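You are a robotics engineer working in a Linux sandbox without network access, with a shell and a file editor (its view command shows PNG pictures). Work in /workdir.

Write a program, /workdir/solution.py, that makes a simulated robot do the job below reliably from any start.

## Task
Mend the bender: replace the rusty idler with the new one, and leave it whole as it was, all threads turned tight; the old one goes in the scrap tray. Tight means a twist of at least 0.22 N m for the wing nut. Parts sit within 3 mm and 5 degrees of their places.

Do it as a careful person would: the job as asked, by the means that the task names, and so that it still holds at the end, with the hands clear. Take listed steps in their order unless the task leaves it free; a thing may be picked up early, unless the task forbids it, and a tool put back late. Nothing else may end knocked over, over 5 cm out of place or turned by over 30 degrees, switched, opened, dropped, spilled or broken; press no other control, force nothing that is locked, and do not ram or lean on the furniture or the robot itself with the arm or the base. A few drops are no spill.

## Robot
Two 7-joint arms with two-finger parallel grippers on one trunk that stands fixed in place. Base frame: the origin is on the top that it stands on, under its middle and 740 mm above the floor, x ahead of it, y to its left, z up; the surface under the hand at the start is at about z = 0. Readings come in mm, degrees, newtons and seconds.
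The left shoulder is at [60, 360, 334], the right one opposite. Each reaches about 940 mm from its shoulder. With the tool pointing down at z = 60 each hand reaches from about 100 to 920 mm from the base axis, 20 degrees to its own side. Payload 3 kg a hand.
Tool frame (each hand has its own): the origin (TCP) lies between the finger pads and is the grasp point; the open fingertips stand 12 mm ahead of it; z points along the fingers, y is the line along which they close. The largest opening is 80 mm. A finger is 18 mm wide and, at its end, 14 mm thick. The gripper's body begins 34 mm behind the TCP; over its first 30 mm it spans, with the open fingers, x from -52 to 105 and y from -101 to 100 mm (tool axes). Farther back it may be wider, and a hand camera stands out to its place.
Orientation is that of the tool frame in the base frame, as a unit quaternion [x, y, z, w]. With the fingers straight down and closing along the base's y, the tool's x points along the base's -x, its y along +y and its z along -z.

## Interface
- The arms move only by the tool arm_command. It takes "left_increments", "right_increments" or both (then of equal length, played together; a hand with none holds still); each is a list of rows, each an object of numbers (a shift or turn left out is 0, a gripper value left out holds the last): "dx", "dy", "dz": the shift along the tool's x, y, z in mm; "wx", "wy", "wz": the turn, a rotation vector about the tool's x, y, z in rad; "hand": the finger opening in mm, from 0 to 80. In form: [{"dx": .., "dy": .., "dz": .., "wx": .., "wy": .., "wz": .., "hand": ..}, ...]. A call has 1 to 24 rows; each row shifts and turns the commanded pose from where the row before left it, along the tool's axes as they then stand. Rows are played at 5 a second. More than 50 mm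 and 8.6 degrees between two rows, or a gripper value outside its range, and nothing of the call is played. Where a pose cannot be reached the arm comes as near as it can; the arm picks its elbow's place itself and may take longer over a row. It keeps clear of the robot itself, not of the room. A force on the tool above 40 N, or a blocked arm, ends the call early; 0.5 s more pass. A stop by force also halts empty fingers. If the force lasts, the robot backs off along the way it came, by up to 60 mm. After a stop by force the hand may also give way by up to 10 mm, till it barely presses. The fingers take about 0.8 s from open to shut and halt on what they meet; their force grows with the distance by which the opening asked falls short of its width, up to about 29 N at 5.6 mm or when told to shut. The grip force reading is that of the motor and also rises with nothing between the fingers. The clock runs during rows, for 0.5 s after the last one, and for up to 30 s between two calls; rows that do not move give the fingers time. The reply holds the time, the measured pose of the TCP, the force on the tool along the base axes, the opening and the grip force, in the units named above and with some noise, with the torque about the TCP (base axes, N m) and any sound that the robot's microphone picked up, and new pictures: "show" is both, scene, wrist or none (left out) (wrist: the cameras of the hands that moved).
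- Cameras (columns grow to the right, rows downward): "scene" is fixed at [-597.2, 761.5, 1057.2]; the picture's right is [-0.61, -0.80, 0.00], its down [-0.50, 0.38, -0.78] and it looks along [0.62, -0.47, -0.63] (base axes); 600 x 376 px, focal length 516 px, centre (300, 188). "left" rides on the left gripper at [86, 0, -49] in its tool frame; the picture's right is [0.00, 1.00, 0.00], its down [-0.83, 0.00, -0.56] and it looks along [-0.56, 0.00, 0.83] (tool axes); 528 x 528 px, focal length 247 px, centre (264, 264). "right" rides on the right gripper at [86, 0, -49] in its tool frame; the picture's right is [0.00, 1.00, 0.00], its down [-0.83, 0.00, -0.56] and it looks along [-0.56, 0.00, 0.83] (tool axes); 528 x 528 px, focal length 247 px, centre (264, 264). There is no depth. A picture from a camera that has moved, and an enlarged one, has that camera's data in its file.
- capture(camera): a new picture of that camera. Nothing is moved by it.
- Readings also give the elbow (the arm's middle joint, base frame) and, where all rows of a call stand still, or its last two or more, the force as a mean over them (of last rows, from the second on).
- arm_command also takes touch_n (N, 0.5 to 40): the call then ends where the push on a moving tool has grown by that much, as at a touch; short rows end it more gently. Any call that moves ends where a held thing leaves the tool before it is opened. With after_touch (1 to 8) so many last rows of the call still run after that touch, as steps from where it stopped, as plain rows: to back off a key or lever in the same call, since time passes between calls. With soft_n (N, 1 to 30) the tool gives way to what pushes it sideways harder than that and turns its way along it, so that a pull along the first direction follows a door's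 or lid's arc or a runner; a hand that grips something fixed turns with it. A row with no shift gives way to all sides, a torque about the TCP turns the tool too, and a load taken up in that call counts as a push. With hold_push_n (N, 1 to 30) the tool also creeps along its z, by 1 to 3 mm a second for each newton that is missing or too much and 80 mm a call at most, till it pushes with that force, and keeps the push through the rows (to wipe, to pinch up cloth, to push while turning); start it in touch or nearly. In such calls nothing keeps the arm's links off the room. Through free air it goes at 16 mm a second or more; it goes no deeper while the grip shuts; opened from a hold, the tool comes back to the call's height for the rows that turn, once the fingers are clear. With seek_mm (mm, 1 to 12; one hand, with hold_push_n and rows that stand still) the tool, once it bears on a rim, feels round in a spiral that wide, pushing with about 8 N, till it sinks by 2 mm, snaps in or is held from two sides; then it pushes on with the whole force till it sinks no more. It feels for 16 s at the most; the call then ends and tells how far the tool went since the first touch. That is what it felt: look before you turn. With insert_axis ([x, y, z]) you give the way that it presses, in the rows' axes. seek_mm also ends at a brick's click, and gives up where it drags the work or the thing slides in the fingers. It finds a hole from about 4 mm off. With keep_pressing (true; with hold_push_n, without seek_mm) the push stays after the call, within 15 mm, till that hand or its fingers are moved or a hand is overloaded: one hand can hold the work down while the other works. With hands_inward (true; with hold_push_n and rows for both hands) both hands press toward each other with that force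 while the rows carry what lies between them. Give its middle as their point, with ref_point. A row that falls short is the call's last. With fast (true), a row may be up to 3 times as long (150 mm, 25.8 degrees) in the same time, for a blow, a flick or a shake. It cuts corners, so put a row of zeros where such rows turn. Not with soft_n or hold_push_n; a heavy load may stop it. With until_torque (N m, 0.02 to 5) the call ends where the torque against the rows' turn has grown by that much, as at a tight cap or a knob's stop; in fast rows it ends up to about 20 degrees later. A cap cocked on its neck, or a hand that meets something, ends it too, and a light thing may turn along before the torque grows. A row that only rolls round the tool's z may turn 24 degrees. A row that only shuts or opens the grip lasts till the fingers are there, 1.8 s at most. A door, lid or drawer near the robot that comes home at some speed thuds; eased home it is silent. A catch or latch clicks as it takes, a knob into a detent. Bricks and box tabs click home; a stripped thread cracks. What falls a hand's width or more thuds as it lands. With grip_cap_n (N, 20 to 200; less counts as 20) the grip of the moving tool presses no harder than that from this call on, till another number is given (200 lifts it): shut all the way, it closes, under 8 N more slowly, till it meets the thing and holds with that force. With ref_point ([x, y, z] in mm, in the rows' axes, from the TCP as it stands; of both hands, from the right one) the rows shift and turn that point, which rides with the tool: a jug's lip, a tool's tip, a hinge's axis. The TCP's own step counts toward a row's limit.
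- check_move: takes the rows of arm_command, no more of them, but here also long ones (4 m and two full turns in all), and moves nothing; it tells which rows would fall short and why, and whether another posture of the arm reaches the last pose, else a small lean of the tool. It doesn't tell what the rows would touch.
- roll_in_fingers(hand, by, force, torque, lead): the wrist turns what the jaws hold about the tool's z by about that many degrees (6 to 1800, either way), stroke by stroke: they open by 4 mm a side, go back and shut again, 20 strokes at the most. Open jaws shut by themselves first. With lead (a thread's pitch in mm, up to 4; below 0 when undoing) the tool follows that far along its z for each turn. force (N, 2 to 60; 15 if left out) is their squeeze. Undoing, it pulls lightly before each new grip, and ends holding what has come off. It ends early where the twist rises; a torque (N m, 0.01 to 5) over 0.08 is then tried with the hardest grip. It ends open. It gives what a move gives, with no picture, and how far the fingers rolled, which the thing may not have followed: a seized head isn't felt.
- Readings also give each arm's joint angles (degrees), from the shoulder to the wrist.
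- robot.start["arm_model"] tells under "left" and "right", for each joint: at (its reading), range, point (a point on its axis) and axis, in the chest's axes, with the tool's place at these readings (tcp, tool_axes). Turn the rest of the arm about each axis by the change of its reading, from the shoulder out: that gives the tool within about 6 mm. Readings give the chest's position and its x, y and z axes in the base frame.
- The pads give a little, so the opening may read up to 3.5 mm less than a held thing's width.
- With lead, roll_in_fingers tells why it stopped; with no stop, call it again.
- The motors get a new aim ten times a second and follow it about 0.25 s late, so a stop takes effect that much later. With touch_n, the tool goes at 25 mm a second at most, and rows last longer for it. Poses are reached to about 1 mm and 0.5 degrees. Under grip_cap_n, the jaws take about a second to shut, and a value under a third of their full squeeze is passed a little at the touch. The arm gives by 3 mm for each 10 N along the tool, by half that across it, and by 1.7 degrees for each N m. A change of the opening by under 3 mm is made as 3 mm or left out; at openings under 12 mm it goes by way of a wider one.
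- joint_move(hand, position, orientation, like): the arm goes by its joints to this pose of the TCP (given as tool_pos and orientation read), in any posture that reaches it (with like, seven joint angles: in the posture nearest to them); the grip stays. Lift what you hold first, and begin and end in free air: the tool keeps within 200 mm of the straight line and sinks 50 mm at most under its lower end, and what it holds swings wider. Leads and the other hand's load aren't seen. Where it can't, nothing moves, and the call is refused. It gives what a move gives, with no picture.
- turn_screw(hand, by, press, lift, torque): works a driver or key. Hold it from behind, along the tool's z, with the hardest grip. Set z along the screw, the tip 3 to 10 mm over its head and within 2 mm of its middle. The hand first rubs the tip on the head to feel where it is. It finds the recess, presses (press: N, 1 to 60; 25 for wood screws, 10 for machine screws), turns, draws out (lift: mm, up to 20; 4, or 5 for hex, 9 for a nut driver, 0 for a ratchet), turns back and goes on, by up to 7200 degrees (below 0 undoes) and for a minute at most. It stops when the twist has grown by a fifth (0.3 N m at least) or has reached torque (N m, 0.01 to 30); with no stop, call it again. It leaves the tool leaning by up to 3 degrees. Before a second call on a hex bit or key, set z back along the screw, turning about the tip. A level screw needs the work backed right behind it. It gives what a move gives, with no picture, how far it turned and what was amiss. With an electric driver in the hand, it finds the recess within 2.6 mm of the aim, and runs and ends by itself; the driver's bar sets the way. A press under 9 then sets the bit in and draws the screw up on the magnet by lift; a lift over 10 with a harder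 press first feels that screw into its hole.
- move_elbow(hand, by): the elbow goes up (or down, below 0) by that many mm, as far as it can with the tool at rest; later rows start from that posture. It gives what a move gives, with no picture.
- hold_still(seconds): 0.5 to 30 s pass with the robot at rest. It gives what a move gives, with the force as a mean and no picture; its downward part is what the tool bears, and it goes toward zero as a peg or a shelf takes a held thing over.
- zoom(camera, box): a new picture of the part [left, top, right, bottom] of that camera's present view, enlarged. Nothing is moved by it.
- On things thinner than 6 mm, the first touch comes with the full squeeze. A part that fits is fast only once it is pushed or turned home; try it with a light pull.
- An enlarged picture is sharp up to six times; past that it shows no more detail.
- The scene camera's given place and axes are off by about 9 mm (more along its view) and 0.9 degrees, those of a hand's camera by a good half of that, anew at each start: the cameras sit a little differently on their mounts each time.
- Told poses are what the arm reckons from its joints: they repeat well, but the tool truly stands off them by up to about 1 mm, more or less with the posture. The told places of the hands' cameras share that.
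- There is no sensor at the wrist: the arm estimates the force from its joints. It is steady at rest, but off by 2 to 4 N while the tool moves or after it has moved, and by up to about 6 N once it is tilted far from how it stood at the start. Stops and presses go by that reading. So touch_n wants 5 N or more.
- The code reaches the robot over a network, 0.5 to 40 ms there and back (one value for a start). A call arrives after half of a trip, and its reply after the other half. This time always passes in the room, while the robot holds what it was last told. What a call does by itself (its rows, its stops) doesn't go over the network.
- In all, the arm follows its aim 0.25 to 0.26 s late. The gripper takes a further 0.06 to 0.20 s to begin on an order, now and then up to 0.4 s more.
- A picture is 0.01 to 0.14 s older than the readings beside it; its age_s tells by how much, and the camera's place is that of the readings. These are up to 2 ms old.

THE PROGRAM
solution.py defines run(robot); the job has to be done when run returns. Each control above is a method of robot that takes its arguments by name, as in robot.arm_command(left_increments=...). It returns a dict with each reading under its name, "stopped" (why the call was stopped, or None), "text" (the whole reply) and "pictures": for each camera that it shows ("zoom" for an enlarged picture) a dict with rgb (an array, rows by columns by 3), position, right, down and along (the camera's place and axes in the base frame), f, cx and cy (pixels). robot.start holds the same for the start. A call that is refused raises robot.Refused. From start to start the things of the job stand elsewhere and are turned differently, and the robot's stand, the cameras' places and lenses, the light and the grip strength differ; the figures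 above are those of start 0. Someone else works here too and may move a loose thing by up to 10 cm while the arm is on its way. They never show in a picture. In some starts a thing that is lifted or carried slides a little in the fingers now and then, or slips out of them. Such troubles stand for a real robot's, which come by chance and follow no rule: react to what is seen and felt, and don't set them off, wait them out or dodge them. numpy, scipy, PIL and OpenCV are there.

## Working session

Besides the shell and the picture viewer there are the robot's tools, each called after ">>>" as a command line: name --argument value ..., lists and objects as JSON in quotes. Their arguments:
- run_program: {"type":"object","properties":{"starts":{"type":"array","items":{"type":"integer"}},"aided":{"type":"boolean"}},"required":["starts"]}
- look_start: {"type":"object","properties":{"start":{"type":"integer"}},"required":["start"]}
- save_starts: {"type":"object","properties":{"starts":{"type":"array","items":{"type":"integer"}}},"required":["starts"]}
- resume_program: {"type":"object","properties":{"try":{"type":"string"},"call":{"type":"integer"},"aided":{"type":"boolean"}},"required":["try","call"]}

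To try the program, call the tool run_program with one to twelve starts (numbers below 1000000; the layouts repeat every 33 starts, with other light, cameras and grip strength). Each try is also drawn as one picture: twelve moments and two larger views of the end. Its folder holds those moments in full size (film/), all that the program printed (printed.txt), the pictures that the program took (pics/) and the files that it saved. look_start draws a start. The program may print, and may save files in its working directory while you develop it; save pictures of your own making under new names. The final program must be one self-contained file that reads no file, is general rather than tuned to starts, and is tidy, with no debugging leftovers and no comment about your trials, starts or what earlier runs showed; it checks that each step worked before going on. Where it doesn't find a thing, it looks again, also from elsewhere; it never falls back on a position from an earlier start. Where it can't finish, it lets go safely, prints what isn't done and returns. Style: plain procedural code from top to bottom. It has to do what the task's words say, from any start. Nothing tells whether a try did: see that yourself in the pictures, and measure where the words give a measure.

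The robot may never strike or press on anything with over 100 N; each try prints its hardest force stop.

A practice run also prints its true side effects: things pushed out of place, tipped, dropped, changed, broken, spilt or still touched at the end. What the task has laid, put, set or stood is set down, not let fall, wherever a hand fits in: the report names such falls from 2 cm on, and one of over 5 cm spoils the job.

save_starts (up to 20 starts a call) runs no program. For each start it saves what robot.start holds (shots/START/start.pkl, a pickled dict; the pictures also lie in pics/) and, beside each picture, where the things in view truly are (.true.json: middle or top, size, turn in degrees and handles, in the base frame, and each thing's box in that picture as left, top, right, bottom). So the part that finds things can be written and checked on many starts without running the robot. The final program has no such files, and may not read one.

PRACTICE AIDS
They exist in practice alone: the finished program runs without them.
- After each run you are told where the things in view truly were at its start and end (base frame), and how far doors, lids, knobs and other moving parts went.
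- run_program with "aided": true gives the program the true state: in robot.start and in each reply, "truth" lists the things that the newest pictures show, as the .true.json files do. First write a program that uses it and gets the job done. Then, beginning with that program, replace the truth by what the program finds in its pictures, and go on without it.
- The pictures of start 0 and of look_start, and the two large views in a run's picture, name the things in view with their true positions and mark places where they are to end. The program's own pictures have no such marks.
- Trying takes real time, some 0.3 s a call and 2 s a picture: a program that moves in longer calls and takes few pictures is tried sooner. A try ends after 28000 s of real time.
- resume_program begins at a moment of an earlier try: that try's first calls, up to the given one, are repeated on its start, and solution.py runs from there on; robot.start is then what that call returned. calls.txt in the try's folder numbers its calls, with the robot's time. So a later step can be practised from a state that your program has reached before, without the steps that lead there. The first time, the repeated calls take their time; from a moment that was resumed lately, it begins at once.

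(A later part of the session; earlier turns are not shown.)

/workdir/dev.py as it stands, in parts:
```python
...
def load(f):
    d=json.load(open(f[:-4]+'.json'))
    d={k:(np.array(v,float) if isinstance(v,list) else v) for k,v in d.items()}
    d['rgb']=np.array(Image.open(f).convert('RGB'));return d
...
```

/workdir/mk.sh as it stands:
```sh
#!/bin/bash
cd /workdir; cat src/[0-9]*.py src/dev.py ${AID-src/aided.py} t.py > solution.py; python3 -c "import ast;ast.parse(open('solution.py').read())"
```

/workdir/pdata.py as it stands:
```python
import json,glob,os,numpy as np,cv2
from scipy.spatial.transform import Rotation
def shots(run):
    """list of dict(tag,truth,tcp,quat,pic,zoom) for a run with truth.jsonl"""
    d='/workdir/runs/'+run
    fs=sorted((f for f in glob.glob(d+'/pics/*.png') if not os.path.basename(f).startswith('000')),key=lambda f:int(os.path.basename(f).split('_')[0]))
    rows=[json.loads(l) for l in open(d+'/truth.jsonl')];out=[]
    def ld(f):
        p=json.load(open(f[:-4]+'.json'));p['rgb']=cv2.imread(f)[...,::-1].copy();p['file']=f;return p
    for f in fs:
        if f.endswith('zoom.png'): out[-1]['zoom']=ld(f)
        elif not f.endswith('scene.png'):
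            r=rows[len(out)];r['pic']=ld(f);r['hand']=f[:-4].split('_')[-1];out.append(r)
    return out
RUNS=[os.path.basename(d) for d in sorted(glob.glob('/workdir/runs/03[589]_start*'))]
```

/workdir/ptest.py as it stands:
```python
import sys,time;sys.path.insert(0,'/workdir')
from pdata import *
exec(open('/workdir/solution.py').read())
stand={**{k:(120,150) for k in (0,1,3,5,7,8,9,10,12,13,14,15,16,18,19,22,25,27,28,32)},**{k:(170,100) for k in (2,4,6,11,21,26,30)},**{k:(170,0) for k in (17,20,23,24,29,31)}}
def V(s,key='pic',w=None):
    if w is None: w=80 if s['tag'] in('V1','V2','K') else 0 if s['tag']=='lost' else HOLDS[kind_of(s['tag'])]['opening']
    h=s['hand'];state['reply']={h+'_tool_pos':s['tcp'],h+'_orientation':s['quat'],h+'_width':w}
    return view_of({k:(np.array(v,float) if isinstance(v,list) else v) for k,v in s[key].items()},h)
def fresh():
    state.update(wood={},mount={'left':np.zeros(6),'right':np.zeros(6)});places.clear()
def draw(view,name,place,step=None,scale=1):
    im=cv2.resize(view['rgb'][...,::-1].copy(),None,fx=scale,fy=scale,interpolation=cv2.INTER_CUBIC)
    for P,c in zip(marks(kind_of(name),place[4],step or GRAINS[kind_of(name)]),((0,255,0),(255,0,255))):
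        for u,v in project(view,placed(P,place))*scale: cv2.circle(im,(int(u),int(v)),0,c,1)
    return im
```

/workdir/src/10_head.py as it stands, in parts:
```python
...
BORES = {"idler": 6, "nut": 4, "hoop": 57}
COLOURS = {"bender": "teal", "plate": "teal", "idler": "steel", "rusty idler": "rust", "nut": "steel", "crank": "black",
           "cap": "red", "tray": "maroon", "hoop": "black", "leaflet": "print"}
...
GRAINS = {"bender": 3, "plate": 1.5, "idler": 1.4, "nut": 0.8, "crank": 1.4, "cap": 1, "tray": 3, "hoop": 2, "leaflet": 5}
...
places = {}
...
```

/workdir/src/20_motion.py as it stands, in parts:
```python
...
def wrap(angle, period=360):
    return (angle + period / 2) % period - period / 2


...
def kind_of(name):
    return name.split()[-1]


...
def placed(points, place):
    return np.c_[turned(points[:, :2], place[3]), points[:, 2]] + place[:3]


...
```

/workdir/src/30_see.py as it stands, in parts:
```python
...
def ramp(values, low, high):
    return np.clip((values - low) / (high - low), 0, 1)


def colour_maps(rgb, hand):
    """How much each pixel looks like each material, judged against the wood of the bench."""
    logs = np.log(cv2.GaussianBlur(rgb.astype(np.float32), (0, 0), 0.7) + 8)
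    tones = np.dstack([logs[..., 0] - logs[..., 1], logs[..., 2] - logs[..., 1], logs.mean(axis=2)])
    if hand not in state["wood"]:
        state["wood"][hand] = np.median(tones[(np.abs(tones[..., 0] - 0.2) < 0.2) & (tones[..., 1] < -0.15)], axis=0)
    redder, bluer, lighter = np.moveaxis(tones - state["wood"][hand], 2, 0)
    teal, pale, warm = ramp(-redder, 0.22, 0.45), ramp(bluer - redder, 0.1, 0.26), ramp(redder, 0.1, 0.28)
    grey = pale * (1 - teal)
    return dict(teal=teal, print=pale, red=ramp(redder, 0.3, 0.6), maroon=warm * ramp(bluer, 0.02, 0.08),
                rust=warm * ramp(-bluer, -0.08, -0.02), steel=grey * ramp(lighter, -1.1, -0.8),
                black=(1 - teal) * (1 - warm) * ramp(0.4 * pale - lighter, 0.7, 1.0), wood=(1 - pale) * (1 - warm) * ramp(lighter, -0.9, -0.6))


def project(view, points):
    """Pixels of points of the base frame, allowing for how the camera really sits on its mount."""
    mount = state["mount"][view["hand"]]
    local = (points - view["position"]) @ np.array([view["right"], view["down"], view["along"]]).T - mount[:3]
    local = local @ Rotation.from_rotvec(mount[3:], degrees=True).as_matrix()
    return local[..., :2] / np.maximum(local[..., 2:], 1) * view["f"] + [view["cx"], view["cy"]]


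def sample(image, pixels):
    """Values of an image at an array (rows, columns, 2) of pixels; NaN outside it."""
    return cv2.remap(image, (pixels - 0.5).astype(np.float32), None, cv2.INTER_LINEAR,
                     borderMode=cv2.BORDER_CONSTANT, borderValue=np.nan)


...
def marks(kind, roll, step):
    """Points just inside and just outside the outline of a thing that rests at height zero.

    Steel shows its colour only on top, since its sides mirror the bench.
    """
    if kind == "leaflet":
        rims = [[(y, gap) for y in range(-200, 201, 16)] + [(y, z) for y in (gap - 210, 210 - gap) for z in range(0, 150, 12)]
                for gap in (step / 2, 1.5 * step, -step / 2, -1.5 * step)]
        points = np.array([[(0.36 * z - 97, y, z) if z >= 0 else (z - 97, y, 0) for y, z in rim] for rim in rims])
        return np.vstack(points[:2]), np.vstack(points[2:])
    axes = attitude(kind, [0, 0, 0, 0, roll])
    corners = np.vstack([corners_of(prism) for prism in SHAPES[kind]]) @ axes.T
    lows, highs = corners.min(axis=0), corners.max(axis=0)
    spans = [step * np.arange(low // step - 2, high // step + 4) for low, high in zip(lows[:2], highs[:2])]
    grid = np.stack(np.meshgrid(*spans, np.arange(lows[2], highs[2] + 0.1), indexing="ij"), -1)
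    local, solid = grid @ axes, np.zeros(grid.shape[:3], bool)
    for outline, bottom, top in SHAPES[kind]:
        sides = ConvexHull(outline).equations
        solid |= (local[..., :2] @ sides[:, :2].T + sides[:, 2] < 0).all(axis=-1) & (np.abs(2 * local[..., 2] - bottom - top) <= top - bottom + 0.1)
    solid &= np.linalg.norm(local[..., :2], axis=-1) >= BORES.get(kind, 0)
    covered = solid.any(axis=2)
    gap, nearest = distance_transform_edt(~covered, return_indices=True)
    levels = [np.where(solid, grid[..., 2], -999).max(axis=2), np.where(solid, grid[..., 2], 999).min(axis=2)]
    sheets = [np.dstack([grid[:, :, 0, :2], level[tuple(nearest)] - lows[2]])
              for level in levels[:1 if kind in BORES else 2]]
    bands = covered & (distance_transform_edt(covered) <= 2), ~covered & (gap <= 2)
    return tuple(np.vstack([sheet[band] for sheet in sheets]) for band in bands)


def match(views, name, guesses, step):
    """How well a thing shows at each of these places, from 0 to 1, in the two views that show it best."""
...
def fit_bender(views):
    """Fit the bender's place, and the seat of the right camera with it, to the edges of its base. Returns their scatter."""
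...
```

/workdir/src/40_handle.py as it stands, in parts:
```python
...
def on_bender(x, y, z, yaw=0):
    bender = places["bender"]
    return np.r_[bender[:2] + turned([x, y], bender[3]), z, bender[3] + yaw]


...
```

View /tmp/m.png

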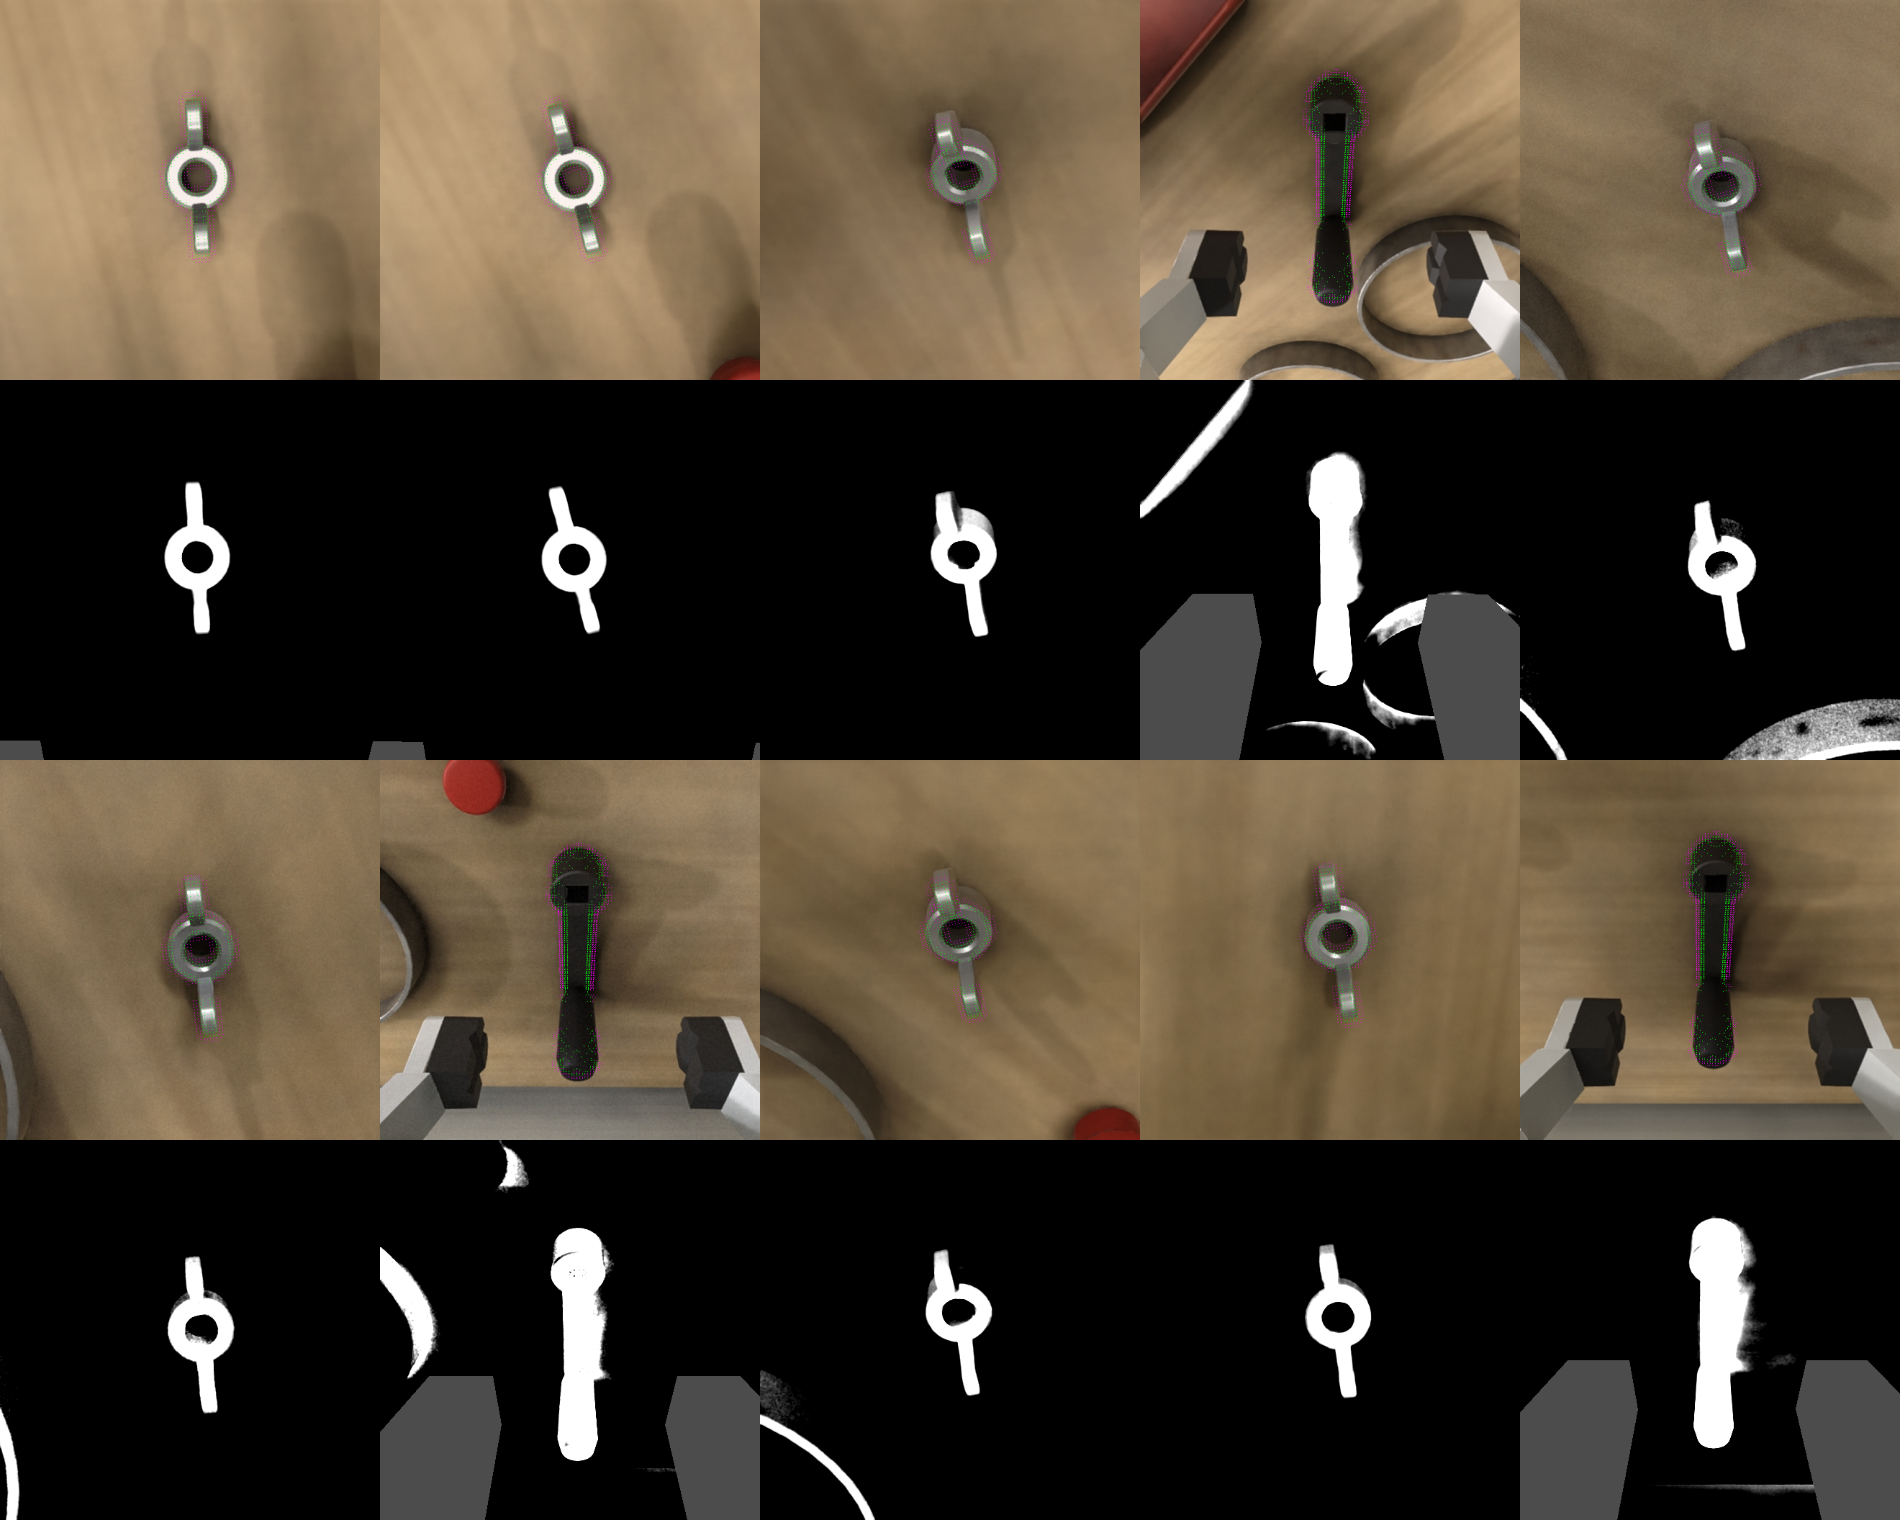

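```bash
cd /workdir && python3 - <<'E'
s=open('src/30_see.py').read()
s=s.replace("black=(1 - teal) * (1 - warm) * ramp(0.4 * pale - lighter, 0.7, 1.0),","black=grey * ramp(-lighter, 0.3, 0.7),")
s=s.replace("levels[:1 if kind in BORES else 2]","levels[:1 if COLOURS[kind] in ('steel', 'black') else 2]")
open('src/30_see.py','w').write(s)
E
./mk.sh; python3 /tmp/t6.py crank idler; cat > /tmp/t7.py <<'E'
exec(open('/workdir/ptest.py').read())
np.set_printoptions(precision=2,suppress=True,linewidth=200)
import pickle
M=pickle.load(open('/tmp/mounts.pkl','rb'))
for run in RUNS:
    S=shots(run);fresh()
    vs=[V(s) for s in S[:5]]
    st=int(run.split('start')[1]);C=stand[st%33]
    places['bender']=np.array([*C,0,0,0.]);fit_bender(vs);K=vs[2:]
    ob=lambda x,y,z,yaw=0:np.r_[on_bender(x,y,z,yaw),0]
    out=[]
    for side in(-1,1):
        pts=placed(np.array([[[-14+x,42*side+y,46] for x in(-15.5,-17,-18.5) for y in range(-6,7)]]).reshape(-1,3),places['bender'])[None]
        out.append([np.nanmean(sample(v['maps']['rust'],project(v,pts))) for v in K[:2]]+[np.nanmean(sample(v['maps']['steel'],project(v,pts))) for v in K[:2]])
    caps=match(K,'cap',np.array([ob(16,0,92),ob(-16,0,92)]),1)
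    ys=[]
    for name,seat,per in(('crank',(16,0,67),360),('near nut',(0,-92,53),180),('far nut',(0,92,53),180)):
        G=np.array([ob(*seat,y) for y in np.arange(0,per,1.)]);sc=match(K,name,G,GRAINS[kind_of(name)]);ys+=[wrap(G[sc.argmax(),3]),round(sc.max(),2)]
    print(run,*np.array(out),caps,np.array(ys))
E
python3 /tmp/t7.py
```

```text
035_start0 new idler right tilt 0 [ 1.2 -1.4  4. ] 0.80 true 0.59 (528, 528, 3) 0.0
035_start1 new idler right tilt 0 [-0.8  0.1  4. ] 0.64 true 0.58 (528, 528, 3) 0.0
035_start1 new idler right tilt 0 [-0.8  0.1  4. ] 0.85 true 0.75 (528, 528, 3) 0.0
035_start1 crank right tilt 9 [-1.2 -0.3  0.2] 0.68 true 0.53 (528, 528, 3) 0.2
035_start17 rusty idler right tilt 0 [0.5 1.  4. ] 0.92 true 0.72 (528, 528, 3) 0.0
035_start17 new idler right tilt 0 [0.4 1.5 4. ] 0.84 true 0.53 (528, 528, 3) 0.0
035_start17 new idler right tilt 0 [0.9 0.1 4. ] 0.86 true 0.74 (528, 528, 3) 0.0
035_start17 crank right tilt 9 [0.6 0.3 0.3] 0.68 true 0.61 (528, 528, 3) 0.0
035_start23 rusty idler right tilt 0 [ 1.1 -0.5  4. ] 0.93 true 0.70 (528, 528, 3) 0.0
035_start23 new idler right tilt 0 [ 2.2 -0.3  4. ] 0.89 true 0.45 (528, 528, 3) 0.0
035_start23 new idler right tilt 0 [ 0.3 -1.6  4. ] 0.86 true 0.60 (528, 528, 3) 0.0
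035_start23 crank right tilt 9 [-0.1 -0.8  0.5] 0.71 true 0.66 (528, 528, 3) 0.0
035_start30 new idler right tilt 0 [-0.3 -0.7  4. ] 0.64 true 0.56 (528, 528, 3) 0.0
038_start11 new idler right tilt 0 [ 0.8 -0.1  4. ] 0.64 true 0.56 (528, 528, 3) 0.0
038_start13 new idler right tilt 0 [0.7 0.2 4. ] 0.84 true 0.73 (528, 528, 3) 0.0
038_start13 new idler right tilt 0 [0.5 0.4 4. ] 0.81 true 0.74 (528, 528, 3) 0.0
038_start16 new idler left tilt 0 [ 7.7 -7.1  4. ] 0.28 true 0.11 (528, 528, 3) 0.0
038_start2 new idler right tilt 0 [0.2 0.2 4. ] 0.86 true 0.84 (528, 528, 3) 0.0
038_start22 new idler right tilt 0 [-0.9 -0.5  4. ] 0.88 true 0.72 (528, 528, 3) 0.0
038_start25 crank right tilt 88 [-9.4 10.3 -0.9] 0.13 true 0.00 (528, 528, 3) 0.0
038_start29 new idler right tilt 0 [ 0.9 -0.2  4. ] 0.76 true 0.61 (528, 528, 3) 0.0
038_start3 new idler right tilt 0 [0.8 0.6 4. ] 0.86 true 0.76 (528, 528, 3) 0.0
035_start0 [0.82 0.77 0.03 0.03] [0.   0.   0.98 0.95] [0.42 0.  ] [-1.14  0.43 89.86  0.52 89.86  0.32]
035_start1 [0.58 0.54 0.09 0.02] [0.   0.   1.   0.99] [0.47 0.  ] [-0.9   0.34 89.1   0.42 90.1   0.34]
035_start15 [0.84 0.79 0.   0.01] [0. 0. 1. 1.] [0.53 0.  ] [-0.92  0.36 90.08  0.44 90.08  0.37]
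035_start16 [0.71 0.48 0.04 0.01] [0.   0.   1.   0.99] [0.53 0.  ] [-0.11  0.36 88.89  0.44 90.89  0.34]
035_start17 [0.63 0.36 0.04 0.01] [0.   0.   1.   0.99] [0.53 0.  ] [-0.01  0.36 89.99  0.48 90.99  0.34]
035_start2 [0.79 0.7  0.02 0.01] [0.   0.   1.   0.99] [0.58 0.  ] [-0.94  0.36 90.06  0.49 91.06  0.44]
035_start23 [0.61 0.58 0.06 0.  ] [0.   0.   1.   0.98] [0.47 0.  ] [-0.04  0.34 89.96  0.46 88.96  0.34]
035_start30 [0.71 0.63 0.06 0.  ] [0.   0.   1.   0.99] [0.63 0.  ] [ 0.09  0.37 89.09  0.46 90.09  0.4 ]
038_start11 [0.68 0.6  0.07 0.  ] [0.   0.   0.99 0.99] [0.51 0.  ] [-0.02  0.36 88.98  0.45 90.98  0.36]
038_start12 [0.73 0.68 0.05 0.01] [0.   0.   1.   0.99] [0.51 0.  ] [-0.07  0.41 89.93  0.49 89.93  0.42]
038_start13 [0.8  0.65 0.03 0.02] [0.   0.   1.   0.99] [0.58 0.  ] [-0.17  0.39 88.83  0.49 90.83  0.42]
038_start14 [0.8  0.69 0.02 0.01] [0.   0.   1.   0.99] [0.56 0.  ] [-0.17  0.42 89.83  0.52 88.83  0.39]
038_start16 [0.59 0.49 0.1  0.01] [0. 0. 1. 1.] [0.5 0. ] [-1.12  0.35 88.88  0.42 91.88  0.33]
038_start2 [0.67 0.66 0.05 0.03] [0.   0.   1.   0.98] [0.49 0.  ] [-0.98  0.37 90.02  0.45 91.02  0.39]
038_start22 [0.79 0.67 0.02 0.01] [0.   0.   1.   0.99] [0.56 0.  ] [-0.11  0.38 89.89  0.49 90.89  0.41]
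038_start25 [0.57 0.47 0.1  0.01] [0. 0. 1. 1.] [0.5 0. ] [-0.04  0.34 88.96  0.38 89.96  0.32]
038_start29 [0.65 0.43 0.04 0.01] [0.   0.   1.   0.98] [0.55 0.  ] [-0.15  0.41 89.85  0.45 90.85  0.37]
038_start3 [0.79 0.74 0.01 0.03] [0.   0.   1.   0.99] [0.49 0.  ] [-0.17  0.36 89.83  0.46 90.83  0.37]
038_start30 [0.71 0.66 0.06 0.  ] [0.   0.   1.   0.98] [0.58 0.  ] [ 0.04  0.36 90.04  0.46 90.04  0.39]
038_start8 [0.6  0.49 0.07 0.02] [0. 0. 1. 1.] [0.51 0.  ] [-0.13  0.38 88.87  0.45 90.87  0.38]
039_start28 [0.75 0.8  0.02 0.  ] [0.   0.   1.   0.98] [0.52 0.  ] [-1.01  0.35 89.99  0.47 89.99  0.42]
```

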